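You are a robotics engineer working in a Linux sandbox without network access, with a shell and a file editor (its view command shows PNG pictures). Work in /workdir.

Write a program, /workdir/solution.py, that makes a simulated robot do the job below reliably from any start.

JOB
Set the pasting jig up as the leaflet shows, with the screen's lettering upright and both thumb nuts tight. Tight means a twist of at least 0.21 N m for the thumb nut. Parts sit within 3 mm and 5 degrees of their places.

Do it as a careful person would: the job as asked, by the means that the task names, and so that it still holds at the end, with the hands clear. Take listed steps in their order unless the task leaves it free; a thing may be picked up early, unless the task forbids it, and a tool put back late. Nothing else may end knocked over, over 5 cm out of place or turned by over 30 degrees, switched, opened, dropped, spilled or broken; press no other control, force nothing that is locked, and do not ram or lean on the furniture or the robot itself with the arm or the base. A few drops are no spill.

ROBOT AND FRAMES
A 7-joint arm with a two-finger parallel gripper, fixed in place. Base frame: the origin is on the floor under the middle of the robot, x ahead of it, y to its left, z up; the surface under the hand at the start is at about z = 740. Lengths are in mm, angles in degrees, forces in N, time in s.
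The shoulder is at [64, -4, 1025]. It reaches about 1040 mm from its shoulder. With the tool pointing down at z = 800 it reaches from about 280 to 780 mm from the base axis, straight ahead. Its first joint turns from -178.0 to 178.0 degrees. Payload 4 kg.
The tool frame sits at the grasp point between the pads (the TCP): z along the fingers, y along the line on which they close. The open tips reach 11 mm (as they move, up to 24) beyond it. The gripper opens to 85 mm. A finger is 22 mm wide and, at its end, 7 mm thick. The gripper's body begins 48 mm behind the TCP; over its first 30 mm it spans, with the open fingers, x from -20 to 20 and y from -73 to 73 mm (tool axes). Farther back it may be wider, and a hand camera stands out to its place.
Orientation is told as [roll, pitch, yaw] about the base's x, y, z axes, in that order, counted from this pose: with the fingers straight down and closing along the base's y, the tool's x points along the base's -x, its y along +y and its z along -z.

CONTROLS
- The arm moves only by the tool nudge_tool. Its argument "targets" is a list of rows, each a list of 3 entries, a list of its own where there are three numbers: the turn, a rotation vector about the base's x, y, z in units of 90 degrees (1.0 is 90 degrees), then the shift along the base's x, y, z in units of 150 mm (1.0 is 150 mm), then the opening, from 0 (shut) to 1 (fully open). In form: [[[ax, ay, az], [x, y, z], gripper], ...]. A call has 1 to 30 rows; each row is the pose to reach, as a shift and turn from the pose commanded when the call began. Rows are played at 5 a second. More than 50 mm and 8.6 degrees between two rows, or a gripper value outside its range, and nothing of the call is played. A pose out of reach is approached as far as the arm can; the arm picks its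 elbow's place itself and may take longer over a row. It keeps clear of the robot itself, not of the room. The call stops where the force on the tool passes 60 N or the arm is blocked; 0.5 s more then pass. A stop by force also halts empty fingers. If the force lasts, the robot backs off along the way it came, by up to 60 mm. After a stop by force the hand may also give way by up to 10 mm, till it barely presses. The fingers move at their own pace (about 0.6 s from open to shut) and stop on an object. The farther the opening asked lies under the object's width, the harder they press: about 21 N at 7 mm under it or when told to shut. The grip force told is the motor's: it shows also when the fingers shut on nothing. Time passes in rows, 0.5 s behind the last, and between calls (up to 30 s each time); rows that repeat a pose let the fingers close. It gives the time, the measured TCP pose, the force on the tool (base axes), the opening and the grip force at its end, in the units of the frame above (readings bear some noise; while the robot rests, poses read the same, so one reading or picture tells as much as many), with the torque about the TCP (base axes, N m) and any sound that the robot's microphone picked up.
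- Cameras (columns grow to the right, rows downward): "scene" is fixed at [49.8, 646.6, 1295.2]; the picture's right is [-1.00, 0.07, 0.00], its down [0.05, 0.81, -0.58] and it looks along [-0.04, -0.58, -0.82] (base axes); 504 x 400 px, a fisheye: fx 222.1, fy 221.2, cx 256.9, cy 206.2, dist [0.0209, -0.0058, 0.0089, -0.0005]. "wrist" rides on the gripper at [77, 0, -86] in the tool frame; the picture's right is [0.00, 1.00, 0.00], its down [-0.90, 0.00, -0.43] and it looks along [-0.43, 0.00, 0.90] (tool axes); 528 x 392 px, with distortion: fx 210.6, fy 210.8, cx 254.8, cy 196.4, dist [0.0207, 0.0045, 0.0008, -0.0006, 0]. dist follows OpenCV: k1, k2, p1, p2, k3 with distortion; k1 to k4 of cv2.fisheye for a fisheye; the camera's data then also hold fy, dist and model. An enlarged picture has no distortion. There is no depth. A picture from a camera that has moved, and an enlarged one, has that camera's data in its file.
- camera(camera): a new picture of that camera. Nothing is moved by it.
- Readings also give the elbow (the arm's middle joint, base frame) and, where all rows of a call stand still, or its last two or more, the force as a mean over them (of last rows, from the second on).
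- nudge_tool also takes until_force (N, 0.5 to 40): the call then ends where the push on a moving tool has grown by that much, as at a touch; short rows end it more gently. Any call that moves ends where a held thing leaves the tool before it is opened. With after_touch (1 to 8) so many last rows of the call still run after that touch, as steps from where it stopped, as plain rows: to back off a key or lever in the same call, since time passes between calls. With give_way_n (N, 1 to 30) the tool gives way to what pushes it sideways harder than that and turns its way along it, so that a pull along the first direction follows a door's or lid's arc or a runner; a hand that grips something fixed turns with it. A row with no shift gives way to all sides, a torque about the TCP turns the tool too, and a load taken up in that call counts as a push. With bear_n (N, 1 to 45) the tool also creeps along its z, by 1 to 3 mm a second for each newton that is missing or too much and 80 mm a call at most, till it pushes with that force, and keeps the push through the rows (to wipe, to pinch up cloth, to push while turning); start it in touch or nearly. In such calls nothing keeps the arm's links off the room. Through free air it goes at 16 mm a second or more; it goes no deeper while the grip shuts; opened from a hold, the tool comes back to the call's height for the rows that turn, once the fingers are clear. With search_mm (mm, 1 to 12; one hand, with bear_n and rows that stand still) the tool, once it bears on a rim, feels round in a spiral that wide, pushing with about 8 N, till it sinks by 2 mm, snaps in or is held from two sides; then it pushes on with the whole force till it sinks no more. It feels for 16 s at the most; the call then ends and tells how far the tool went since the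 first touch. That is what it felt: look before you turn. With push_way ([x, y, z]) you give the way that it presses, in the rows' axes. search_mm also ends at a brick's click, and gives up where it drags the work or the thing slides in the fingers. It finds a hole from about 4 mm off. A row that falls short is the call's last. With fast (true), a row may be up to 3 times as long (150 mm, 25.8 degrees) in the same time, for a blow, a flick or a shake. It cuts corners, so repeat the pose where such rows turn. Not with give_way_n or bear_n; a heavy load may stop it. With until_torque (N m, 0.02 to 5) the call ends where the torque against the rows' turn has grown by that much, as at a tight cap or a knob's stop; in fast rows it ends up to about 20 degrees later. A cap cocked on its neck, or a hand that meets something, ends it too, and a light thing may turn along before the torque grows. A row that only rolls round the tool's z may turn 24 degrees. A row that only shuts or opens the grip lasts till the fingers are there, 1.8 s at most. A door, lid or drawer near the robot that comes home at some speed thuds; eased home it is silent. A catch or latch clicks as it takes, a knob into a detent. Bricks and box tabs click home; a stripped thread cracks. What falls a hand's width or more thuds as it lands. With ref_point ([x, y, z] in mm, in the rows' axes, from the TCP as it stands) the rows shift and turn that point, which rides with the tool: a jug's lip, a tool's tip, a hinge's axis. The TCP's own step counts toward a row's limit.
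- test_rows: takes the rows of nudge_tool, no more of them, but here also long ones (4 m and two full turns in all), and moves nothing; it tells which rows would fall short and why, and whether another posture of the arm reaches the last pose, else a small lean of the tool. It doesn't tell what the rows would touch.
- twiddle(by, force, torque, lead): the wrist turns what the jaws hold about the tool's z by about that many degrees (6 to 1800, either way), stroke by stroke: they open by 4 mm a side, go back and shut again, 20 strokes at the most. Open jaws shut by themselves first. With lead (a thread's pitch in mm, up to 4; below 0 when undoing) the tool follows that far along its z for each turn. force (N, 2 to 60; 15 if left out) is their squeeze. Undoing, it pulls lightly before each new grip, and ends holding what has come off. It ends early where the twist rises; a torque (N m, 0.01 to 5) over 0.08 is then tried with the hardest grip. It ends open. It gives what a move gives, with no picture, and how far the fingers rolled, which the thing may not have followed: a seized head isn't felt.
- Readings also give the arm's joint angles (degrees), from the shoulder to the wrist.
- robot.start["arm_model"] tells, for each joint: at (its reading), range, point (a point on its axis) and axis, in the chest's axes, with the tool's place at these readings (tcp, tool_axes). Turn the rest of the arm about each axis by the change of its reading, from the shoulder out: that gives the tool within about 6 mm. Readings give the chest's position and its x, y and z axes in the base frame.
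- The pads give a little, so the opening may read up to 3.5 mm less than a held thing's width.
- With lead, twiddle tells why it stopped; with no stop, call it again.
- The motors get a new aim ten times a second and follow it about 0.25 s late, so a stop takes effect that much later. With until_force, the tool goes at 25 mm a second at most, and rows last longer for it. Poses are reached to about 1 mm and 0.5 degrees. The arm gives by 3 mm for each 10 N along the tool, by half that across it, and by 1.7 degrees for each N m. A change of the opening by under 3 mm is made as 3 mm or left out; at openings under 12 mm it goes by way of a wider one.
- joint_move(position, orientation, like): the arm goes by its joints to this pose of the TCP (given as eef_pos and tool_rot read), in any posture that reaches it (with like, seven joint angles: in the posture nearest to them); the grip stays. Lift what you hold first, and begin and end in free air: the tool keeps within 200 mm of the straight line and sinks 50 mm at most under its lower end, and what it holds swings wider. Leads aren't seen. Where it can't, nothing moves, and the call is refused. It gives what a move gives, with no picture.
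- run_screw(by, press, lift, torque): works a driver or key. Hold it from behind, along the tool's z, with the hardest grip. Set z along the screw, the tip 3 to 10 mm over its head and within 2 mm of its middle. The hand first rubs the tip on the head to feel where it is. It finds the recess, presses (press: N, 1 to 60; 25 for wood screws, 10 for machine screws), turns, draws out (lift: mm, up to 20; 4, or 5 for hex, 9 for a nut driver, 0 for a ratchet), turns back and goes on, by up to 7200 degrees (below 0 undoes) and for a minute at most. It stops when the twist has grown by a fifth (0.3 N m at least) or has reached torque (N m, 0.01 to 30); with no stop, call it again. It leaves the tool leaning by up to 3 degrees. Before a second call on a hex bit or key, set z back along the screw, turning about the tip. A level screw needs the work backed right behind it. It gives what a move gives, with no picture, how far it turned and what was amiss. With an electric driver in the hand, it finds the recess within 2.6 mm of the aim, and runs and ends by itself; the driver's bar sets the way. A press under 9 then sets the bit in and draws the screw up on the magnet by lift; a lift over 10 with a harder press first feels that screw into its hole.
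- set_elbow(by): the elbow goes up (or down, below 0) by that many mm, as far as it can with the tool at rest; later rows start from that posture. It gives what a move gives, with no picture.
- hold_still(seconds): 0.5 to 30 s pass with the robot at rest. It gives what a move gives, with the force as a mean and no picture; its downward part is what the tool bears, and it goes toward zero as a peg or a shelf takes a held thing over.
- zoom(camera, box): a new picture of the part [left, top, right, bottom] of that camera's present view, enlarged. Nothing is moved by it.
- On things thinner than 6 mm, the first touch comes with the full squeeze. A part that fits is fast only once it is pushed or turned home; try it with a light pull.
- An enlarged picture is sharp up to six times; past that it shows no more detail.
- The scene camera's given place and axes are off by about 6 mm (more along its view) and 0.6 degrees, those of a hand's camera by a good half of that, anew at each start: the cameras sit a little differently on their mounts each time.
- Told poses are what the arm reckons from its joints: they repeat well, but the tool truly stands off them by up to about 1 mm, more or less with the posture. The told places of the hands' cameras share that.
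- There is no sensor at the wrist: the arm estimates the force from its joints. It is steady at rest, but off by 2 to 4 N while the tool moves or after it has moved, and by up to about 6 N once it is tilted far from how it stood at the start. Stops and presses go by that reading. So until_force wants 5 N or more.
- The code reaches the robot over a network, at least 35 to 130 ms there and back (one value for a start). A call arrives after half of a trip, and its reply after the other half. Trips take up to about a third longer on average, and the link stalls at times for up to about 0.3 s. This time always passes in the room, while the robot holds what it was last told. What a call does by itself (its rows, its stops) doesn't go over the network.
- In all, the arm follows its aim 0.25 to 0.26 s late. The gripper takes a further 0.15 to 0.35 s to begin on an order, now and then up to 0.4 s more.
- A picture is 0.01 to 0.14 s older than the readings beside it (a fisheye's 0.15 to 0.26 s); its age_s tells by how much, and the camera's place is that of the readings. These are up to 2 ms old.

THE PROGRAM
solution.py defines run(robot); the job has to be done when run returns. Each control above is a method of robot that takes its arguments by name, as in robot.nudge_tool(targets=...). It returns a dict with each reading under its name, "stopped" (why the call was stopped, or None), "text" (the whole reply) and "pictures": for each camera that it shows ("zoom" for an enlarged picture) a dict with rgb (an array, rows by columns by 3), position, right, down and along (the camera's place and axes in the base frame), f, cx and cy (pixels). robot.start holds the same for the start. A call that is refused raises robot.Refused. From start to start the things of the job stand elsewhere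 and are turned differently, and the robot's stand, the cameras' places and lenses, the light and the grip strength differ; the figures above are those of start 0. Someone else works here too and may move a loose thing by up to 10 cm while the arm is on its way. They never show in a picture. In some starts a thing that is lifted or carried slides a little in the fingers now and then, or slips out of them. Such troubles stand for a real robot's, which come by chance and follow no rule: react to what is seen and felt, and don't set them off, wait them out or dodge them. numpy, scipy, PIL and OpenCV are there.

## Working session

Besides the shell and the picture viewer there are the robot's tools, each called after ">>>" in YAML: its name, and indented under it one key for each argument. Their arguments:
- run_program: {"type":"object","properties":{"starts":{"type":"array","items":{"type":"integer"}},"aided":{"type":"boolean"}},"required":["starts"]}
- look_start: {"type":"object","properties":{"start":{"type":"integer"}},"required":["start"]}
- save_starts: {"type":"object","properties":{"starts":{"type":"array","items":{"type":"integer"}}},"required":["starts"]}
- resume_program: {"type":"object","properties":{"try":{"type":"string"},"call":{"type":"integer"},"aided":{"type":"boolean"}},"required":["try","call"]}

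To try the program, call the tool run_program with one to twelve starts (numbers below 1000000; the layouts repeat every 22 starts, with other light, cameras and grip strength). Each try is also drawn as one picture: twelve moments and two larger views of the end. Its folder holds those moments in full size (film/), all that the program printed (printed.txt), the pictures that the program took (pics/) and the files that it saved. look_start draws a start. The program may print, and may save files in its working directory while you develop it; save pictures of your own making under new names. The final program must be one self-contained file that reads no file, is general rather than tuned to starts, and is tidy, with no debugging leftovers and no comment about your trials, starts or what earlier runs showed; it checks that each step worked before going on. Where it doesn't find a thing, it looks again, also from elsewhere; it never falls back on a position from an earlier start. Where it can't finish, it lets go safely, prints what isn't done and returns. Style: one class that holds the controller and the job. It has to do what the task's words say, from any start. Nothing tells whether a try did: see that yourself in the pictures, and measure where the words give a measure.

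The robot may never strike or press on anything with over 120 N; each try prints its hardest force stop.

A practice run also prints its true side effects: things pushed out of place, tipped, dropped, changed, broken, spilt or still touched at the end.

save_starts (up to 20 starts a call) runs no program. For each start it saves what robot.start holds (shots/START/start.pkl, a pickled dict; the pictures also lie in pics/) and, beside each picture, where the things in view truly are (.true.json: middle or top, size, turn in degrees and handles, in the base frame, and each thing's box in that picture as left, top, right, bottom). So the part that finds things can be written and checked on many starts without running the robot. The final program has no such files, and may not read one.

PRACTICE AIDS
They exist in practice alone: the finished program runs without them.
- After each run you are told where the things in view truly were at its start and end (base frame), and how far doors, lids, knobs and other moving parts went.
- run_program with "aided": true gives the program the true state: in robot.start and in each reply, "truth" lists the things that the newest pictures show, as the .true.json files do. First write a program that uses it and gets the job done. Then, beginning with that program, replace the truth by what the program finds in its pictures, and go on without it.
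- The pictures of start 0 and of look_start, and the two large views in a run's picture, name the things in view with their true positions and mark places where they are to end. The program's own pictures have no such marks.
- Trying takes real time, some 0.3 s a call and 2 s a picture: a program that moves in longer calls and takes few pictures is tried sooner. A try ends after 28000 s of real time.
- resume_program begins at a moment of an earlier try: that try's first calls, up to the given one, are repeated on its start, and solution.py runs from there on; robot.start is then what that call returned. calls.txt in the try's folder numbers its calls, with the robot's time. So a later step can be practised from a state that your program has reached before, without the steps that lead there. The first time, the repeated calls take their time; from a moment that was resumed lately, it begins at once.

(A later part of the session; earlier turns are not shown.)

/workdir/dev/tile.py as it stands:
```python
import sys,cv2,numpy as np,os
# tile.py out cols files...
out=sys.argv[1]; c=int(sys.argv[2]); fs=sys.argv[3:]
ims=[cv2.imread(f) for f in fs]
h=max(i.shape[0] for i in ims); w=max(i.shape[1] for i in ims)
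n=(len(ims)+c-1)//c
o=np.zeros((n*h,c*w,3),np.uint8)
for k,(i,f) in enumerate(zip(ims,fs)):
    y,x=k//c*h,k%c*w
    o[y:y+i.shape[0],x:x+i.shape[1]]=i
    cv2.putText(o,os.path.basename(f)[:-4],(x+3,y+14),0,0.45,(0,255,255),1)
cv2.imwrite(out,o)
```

>>> run_program:
  starts: [100,101]
  aided: true

```text
start 100: the program ran to its end; ended at 25 s after 18 calls; force stops 0; side effects: none; picture: runs/015_start100/film.png
truly, at the start (base frame, mm): pasting jig middle [455.0, -405.0, 777.0], turned -90.0 degrees; small chalkboard middle [273.0, -314.0, 750.0], turned -94.0 degrees; framed screen middle [267.0, -606.0, 754.0], turned 112.0 degrees; toe clamp middle [408.0, -93.0, 761.0], turned -33.0 degrees; stop peg middle [523.0, -235.0, 765.0], turned 40.0 degrees; toe clamp middle [292.0, -135.0, 761.0], turned 85.0 degrees; stop peg middle [566.0, -231.0, 765.0], turned 56.0 degrees; orange squeegee middle [544.0, -658.0, 773.0], turned -72.0 degrees; thumb nut middle [571.0, -458.0, 748.0], turned 70.0 degrees; thumb nut middle [551.0, -572.0, 748.0], turned 124.0 degrees; spacer strip middle [465.0, 240.0, 756.0], turned -90.0 degrees; spacer strip middle [504.0, 240.0, 756.0], turned -90.0 degrees; spacer strip middle [543.0, 240.0, 756.0], turned -90.0 degrees; spacer strip middle [582.0, 240.0, 756.0], turned -90.0 degrees; strip rest middle [543.0, 240.0, 746.0], turned -90.0 degrees; white star middle [695.0, 171.0, 773.0], turned -90.0 degrees
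truly, at the end (base frame, mm): pasting jig middle [455.0, -405.0, 777.0], turned -90.0 degrees; small chalkboard middle [273.0, -314.0, 750.0], turned -94.0 degrees; framed screen middle [267.0, -606.0, 754.0], turned 112.0 degrees; toe clamp middle [408.0, -93.0, 761.0], turned -33.0 degrees; stop peg middle [523.0, -235.0, 765.0], turned 40.0 degrees; toe clamp middle [292.0, -135.0, 761.0], turned 85.0 degrees; stop peg middle [566.0, -231.0, 765.0], turned 56.0 degrees; orange squeegee middle [544.0, -658.0, 773.0], turned -72.0 degrees; thumb nut middle [571.0, -458.0, 748.0], turned 70.0 degrees; thumb nut middle [551.0, -572.0, 748.0], turned 124.0 degrees; leaflet middle [739.0, -358.0, 873.0], turned -79.0 degrees
32.6 16.387629508972168

start 101: the program ran to its end; ended at 27 s after 18 calls; force stops 0; side effects: none; picture: runs/015_start101/film.png
truly, at the start (base frame, mm): pasting jig middle [322.0, 555.0, 777.0], turned -179.0 degrees; small chalkboard middle [220.0, 355.0, 750.0], turned 176.0 degrees; framed screen middle [477.0, 375.0, 754.0], turned 22.0 degrees; toe clamp middle [111.0, 501.0, 761.0], turned -122.0 degrees; stop peg middle [18.0, 654.0, 765.0], turned 119.0 degrees; toe clamp middle [92.0, 751.0, 761.0], turned 47.0 degrees; stop peg middle [31.0, 470.0, 765.0], turned 30.0 degrees; orange squeegee middle [523.0, 622.0, 773.0], turned 1.0 degrees; thumb nut middle [613.0, 479.0, 748.0], turned 93.0 degrees; thumb nut middle [506.0, 557.0, 748.0], turned 170.0 degrees; squeegee holder middle [523.0, 622.0, 749.0], turned 1.0 degrees
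truly, at the end (base frame, mm): pasting jig middle [322.0, 555.0, 777.0], turned -179.0 degrees; small chalkboard middle [220.0, 355.0, 750.0], turned 176.0 degrees; framed screen middle [477.0, 375.0, 754.0], turned 22.0 degrees; toe clamp middle [111.0, 501.0, 761.0], turned -122.0 degrees; stop peg middle [18.0, 654.0, 765.0], turned 119.0 degrees; toe clamp middle [92.0, 751.0, 761.0], turned 47.0 degrees; stop peg middle [31.0, 470.0, 765.0], turned 30.0 degrees; orange squeegee middle [523.0, 622.0, 773.0], turned 1.0 degrees; thumb nut middle [613.0, 479.0, 748.0], turned 93.0 degrees; thumb nut middle [506.0, 557.0, 748.0], turned 170.0 degrees; leaflet middle [439.0, 780.0, 873.0], turned 2.0 degrees; squeegee holder middle [523.0, 622.0, 749.0], turned 1.0 degrees
30.5 16.279154300689697
```

```bash
cd /workdir; ls runs/015_start100 runs/016_start101; python3 dev/tile.py view/z.png 3 $(ls runs/015_start100/pics/*zoom.png)
```

```text
runs/015_start100:
calls.txt
film
film.png
pics
printed.txt
solution.py
truth.jsonls: cannot access 'runs/016_start101': No such file or directory
```

View /workdir/view/z.png

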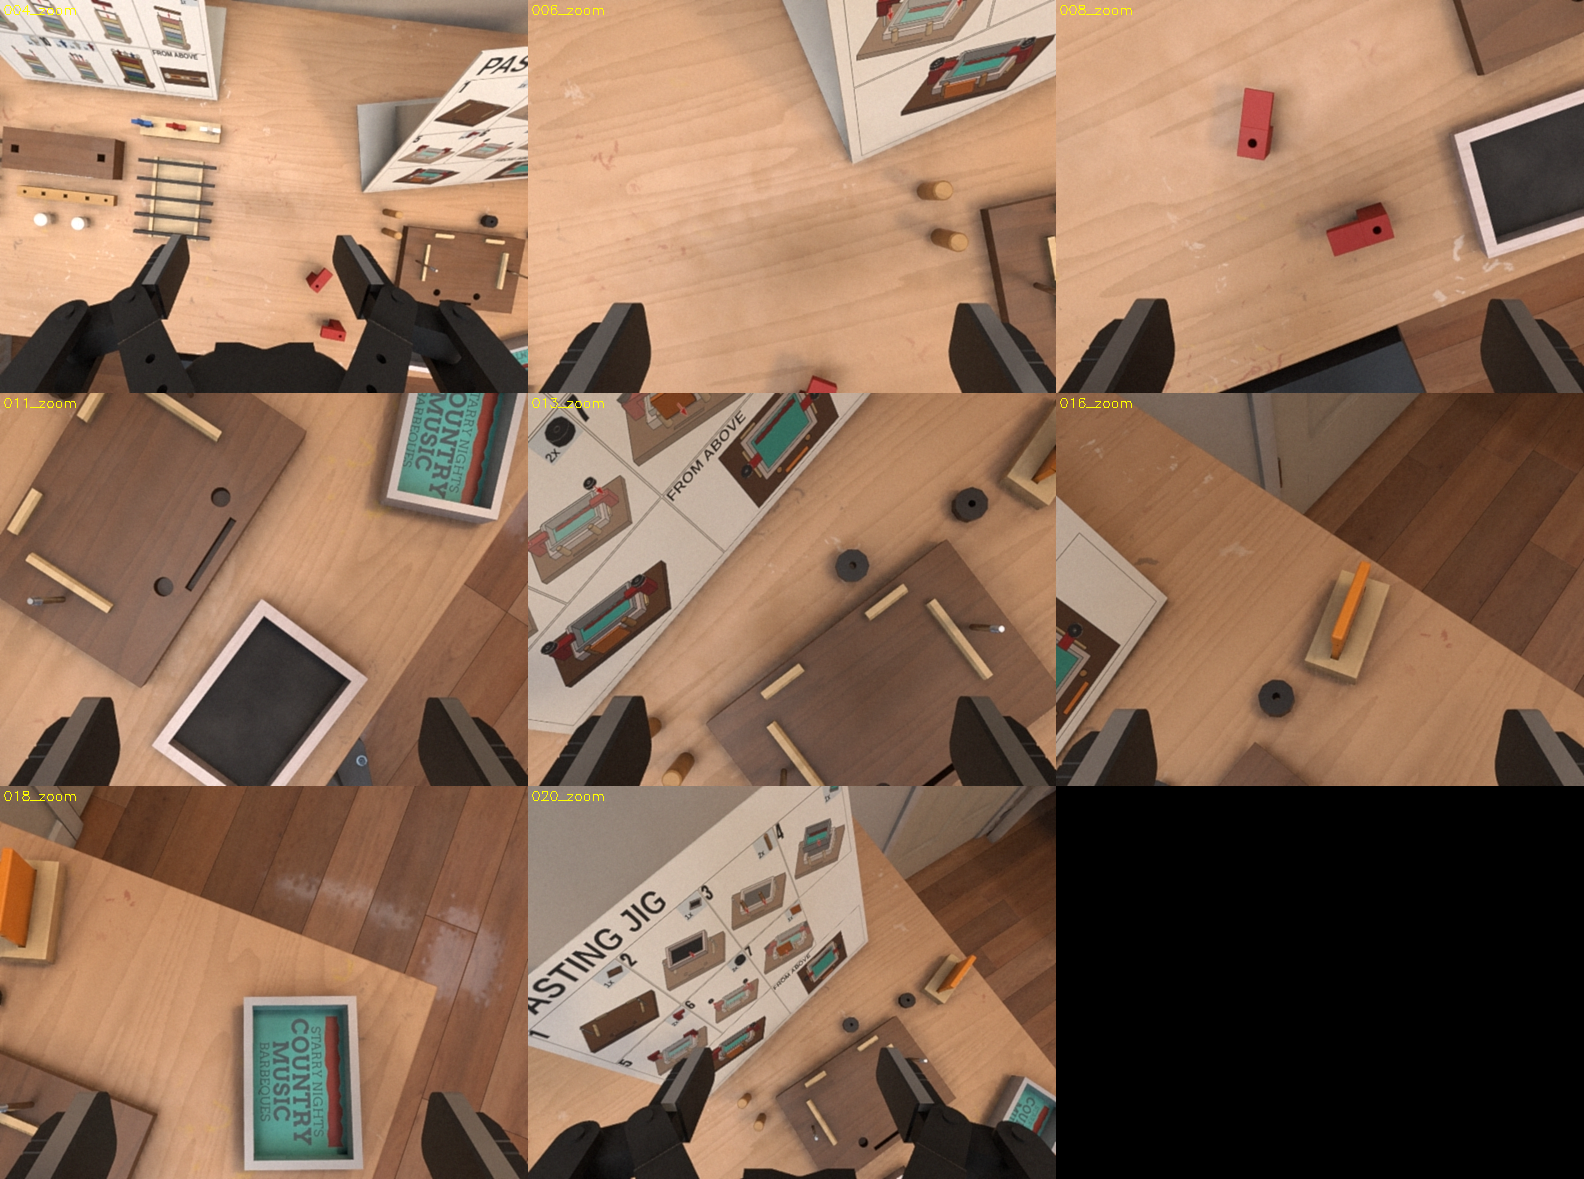

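```bash
cd /workdir && ls -la . src dev runs | head -100 && cat src/a_geom.py && cat dev/survey_tmp.py
```

```text
.:
total 44
drwxr-xr-x  9 agent agent 4096 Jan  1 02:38 .
drwxr-xr-x 22 root  root  4096 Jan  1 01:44 ..
drwxr-xr-x  2 agent agent 4096 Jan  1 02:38 dev
drwxr-xr-x  2 agent agent 4096 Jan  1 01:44 pics
drwxr-xr-x 16 agent agent 4096 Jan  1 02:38 runs
drwxr-xr-x 28 agent agent 4096 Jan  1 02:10 shots
-rw-r--r--  1 agent agent 5380 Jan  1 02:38 solution.py
drwxr-xr-x  2 agent agent 4096 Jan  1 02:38 src
drwxr-xr-x  3 agent agent 4096 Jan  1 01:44 start0
drwxr-xr-x  2 agent agent 4096 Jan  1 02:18 view

dev:
total 48
drwxr-xr-x 2 agent agent 4096 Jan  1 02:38 .
drwxr-xr-x 9 agent agent 4096 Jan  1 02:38 ..
-rw-r--r-- 1 agent agent 2364 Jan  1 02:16 cal21.pkl
-rw-r--r-- 1 agent agent 4168 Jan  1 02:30 lib0.py
-rw-r--r-- 1 agent agent 1224 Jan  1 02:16 m1.py
-rw-r--r-- 1 agent agent 2236 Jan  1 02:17 m2.py
-rw-r--r-- 1 agent agent 3156 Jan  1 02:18 m3.py
-rw-r--r-- 1 agent agent 4224 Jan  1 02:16 meas.py
-rw-r--r-- 1 agent agent 2560 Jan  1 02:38 survey_tmp.py
-rw-r--r-- 1 agent agent  453 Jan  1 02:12 tile.py

runs:
total 64
drwxr-xr-x 16 agent agent 4096 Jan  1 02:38 .
drwxr-xr-x  9 agent agent 4096 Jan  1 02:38 ..
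drwxr-xr-x  3 agent agent 4096 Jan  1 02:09 002_start1
drwxr-xr-x  4 agent agent 4096 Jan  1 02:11 004_start2
drwxr-xr-x  4 agent agent 4096 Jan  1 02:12 005_start2
drwxr-xr-x  4 agent agent 4096 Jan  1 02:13 006_start2
drwxr-xr-x  4 agent agent 4096 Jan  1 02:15 007_start21
drwxr-xr-x  4 agent agent 4096 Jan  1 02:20 008_start21
drwxr-xr-x  4 agent agent 4096 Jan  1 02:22 009_start21
drwxr-xr-x  4 agent agent 4096 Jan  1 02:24 010_start21
drwxr-xr-x  4 agent agent 4096 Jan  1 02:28 011_start21
drwxr-xr-x  4 agent agent 4096 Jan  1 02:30 012_start21
drwxr-xr-x  4 agent agent 4096 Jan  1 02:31 013_start21
drwxr-xr-x  4 agent agent 4096 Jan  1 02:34 014_start21
drwxr-xr-x  4 agent agent 4096 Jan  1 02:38 015_start100
drwxr-xr-x  4 agent agent 4096 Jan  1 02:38 015_start101

src:
total 12
drwxr-xr-x 2 agent agent 4096 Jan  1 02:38 .
drwxr-xr-x 9 agent agent 4096 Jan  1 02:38 ..
-rw-r--r-- 1 agent agent 2820 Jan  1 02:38 a_geom.py
"""Sets the pasting jig up as its leaflet shows.

Order of work: chalkboard, stop pegs, screen, toe clamps, thumb nuts, squeegee.
Every part is found by fitting a solid model of it to pictures of the wrist camera.
Lengths are in mm, angles in degrees, poses are 4 x 4 matrices in the base frame.
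"""
import itertools

import cv2
import numpy as np
from scipy.spatial.transform import Rotation

BENCH = 740.0
UP = np.array([0.0, 0.0, 1.0])


# ---------------------------------------------------------------------------- geometry

def unit(v):
    v = np.asarray(v, float)
    return v / np.maximum(np.linalg.norm(v, axis=-1, keepdims=True), 1e-9)


def wrap(angle):
    return (angle + 180.0) % 360.0 - 180.0


def heading(v):
    return np.degrees(np.arctan2(v[1], v[0]))


def pose(position=(0, 0, 0), turn=(0, 0, 0)):
    """A pose from a position and a rotation vector."""
    out = np.eye(4)
    out[:3, :3] = cv2.Rodrigues(np.radians(np.asarray(turn, float)))[0]
    out[:3, 3] = position
    return out


def flat(x=0.0, y=0.0, z=0.0, yaw=0.0):
    return pose((x, y, z), (0, 0, yaw))


def frame(x, y, z, position):
    out = np.eye(4)
    out[:3] = np.column_stack([x, y, z, position])
    return out


def inverse(a):
    out = np.eye(4)
    out[:3, :3] = a[:3, :3].T
    out[:3, 3] = -a[:3, :3].T @ a[:3, 3]
    return out


def apply(a, points):
    return np.asarray(points, float) @ a[:3, :3].T + a[:3, 3]


def shifted(a, by):
    return pose(by) @ a


def turn_between(a, b):
    """The rotation vector that turns pose a into pose b."""
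    return Rotation.from_matrix(b[:3, :3] @ a[:3, :3].T).as_rotvec(degrees=True)


def angle_between(u, v):
    return float(np.degrees(np.arccos(np.clip(unit(u) @ unit(v), -1, 1))))


# ---------------------------------------------------------------------------- the arm's build

SHOULDER = np.array([60.0, 0.0, 1025.0])
UPPER_ARM, FOREARM, HAND_LENGTH = 420.8, 314.4, 309.5
FINGERS_DOWN = np.diag([-1.0, 1.0, -1.0, 1.0])
FULL_OPENING = 85.0


def wrist_of(tool):
    return tool[:3, 3] - HAND_LENGTH * tool[:3, 2]


def lean_of(direction):
    """The rotation vector that swings fingers pointing down to this direction."""
    return unit(np.cross(-UP, direction)) * angle_between(-UP, direction)


def tool_pose(position, lean, yaw):
    return pose(position, lean) @ flat(yaw=yaw) @ FINGERS_DOWN


def posture(tool):
    """Lean, yaw and roll of a tool pose; roll 0 is the middle of the last joint's range."""
    lean = lean_of(tool[:3, 2])
    outward = heading(wrist_of(tool) - SHOULDER) + 180.0
    roll = wrap(heading(-(pose(turn=-lean) @ tool)[:3, 0]) - outward)
    return lean, outward + roll, roll


def fingertip(opening):
    """How far the tips reach beyond the TCP at this opening."""
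    return np.sqrt(57.15 ** 2 - (opening / 2 - 5.3) ** 2) - 33.0

class T:
    def __init__(s, robot):
        s.robot=robot; s.read(robot.start); s.aim=s.tool.copy(); s.opening=85
    def read(s,r):
        s.last=r; s.tool=np.eye(4); s.tool[:3,:3]=Rotation.from_euler('xyz',r['tool_rot'],degrees=True).as_matrix(); s.tool=s.tool@FINGERS_DOWN; s.tool[:3,3]=r['eef_pos']; return r
    def move(s,goal):
        l0,y0,_=posture(s.aim); l1,y1,_=posture(goal); p0=s.aim[:3,3].copy(); p1=goal[:3,3]
        n=int(max(np.linalg.norm(p1-p0)/42,(abs(y1-y0)+np.linalg.norm(l1-l0))/8.2))+1
        path=[tool_pose(p0+(p1-p0)*t,l0+(l1-l0)*t,y0+(y1-y0)*t) for t in np.arange(1,n+1)/n]
        for i in range(0,n,20):
            part=path[i:i+20]
            r=s.read(s.robot.nudge_tool(targets=[[(turn_between(s.aim,q)/90).tolist(),((q-s.aim)[:3,3]/150).tolist(),s.opening/85] for q in part]))
            s.aim=part[-1]
            if 'out of reach' in r['text'] or r['stopped']: print(r); s.aim=s.tool.copy()
    def shot(s,P,half):
        d=s.tool[:3,:3].T@(np.array(P,float)-apply(s.tool,[77,0,-86.]))
        z = d @ [-0.4314, 0, 0.9021]; u = 254.8 + 210.6*d[1]/z; v = 196.4 + 210.6*(d @ [-0.9021, 0, -0.4314])/z
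        h = min(196,max(half*210.6/z, 33)); w = h*528/392; u=np.clip(u,w,528-w); v=np.clip(v,h,392-h)
        return s.robot.zoom(camera='wrist', box=[u-w,v-h,u+w,v+h])
    def over(s,P,height):
        out=unit((P-SHOULDER)*[1,1,0]); r=(P-SHOULDER)@out
        rc=np.clip(r,380,640); c=SHOULDER*[1,1,0]+out*rc+UP*(BENCH+height)
        lean=max(10,22+np.degrees(np.arctan2(r-rc,height)))
        t=tool_pose((0,0,0),np.cross(-UP,out)*lean,heading(out)+180); t[:3,3]=c-t[:3,:3]@[77,0,-86.]
        s.move(t)
import json,time
def run(robot):
    t0=time.time()
    a=T(robot); truth={}
    def note(r):
        for t in r['truth']: truth[(t['name'],tuple(t['centre']))]=t
    note(robot.start)
    J=np.array([t for t in robot.start['truth'] if t['name']=='pasting jig'][0]['centre'])*[1,1,0]+[0,0,BENCH]
    out=unit((a.tool[:3,3]-SHOULDER)*[1,1,0]); P=SHOULDER*[1,1,0]+out*540+UP*BENCH
    a.over(P,480); note(a.shot(P,1000))
    yaw=[t for t in robot.start['truth'] if t['name']=='pasting jig'][0]['yaw']
    F=flat(*J,yaw)
    if F[:3,1]@(J-SHOULDER)<0: F=F@flat(yaw=180)
    for x,y in ((-290,130),(-290,-130),(0,-130),(0,130),(270,130),(270,-130)):
        P=apply(F,[x,y,0]); a.over(P,400); note(a.shot(P,175))
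    P=apply(F,[0,230,60]); a.over(P,450); note(a.shot(P,330))
    json.dump(list(truth.values()),open('truth.json','w'))
    a.opening=0; a.move(a.aim); print(a.last['finger_force'], time.time()-t0)
```

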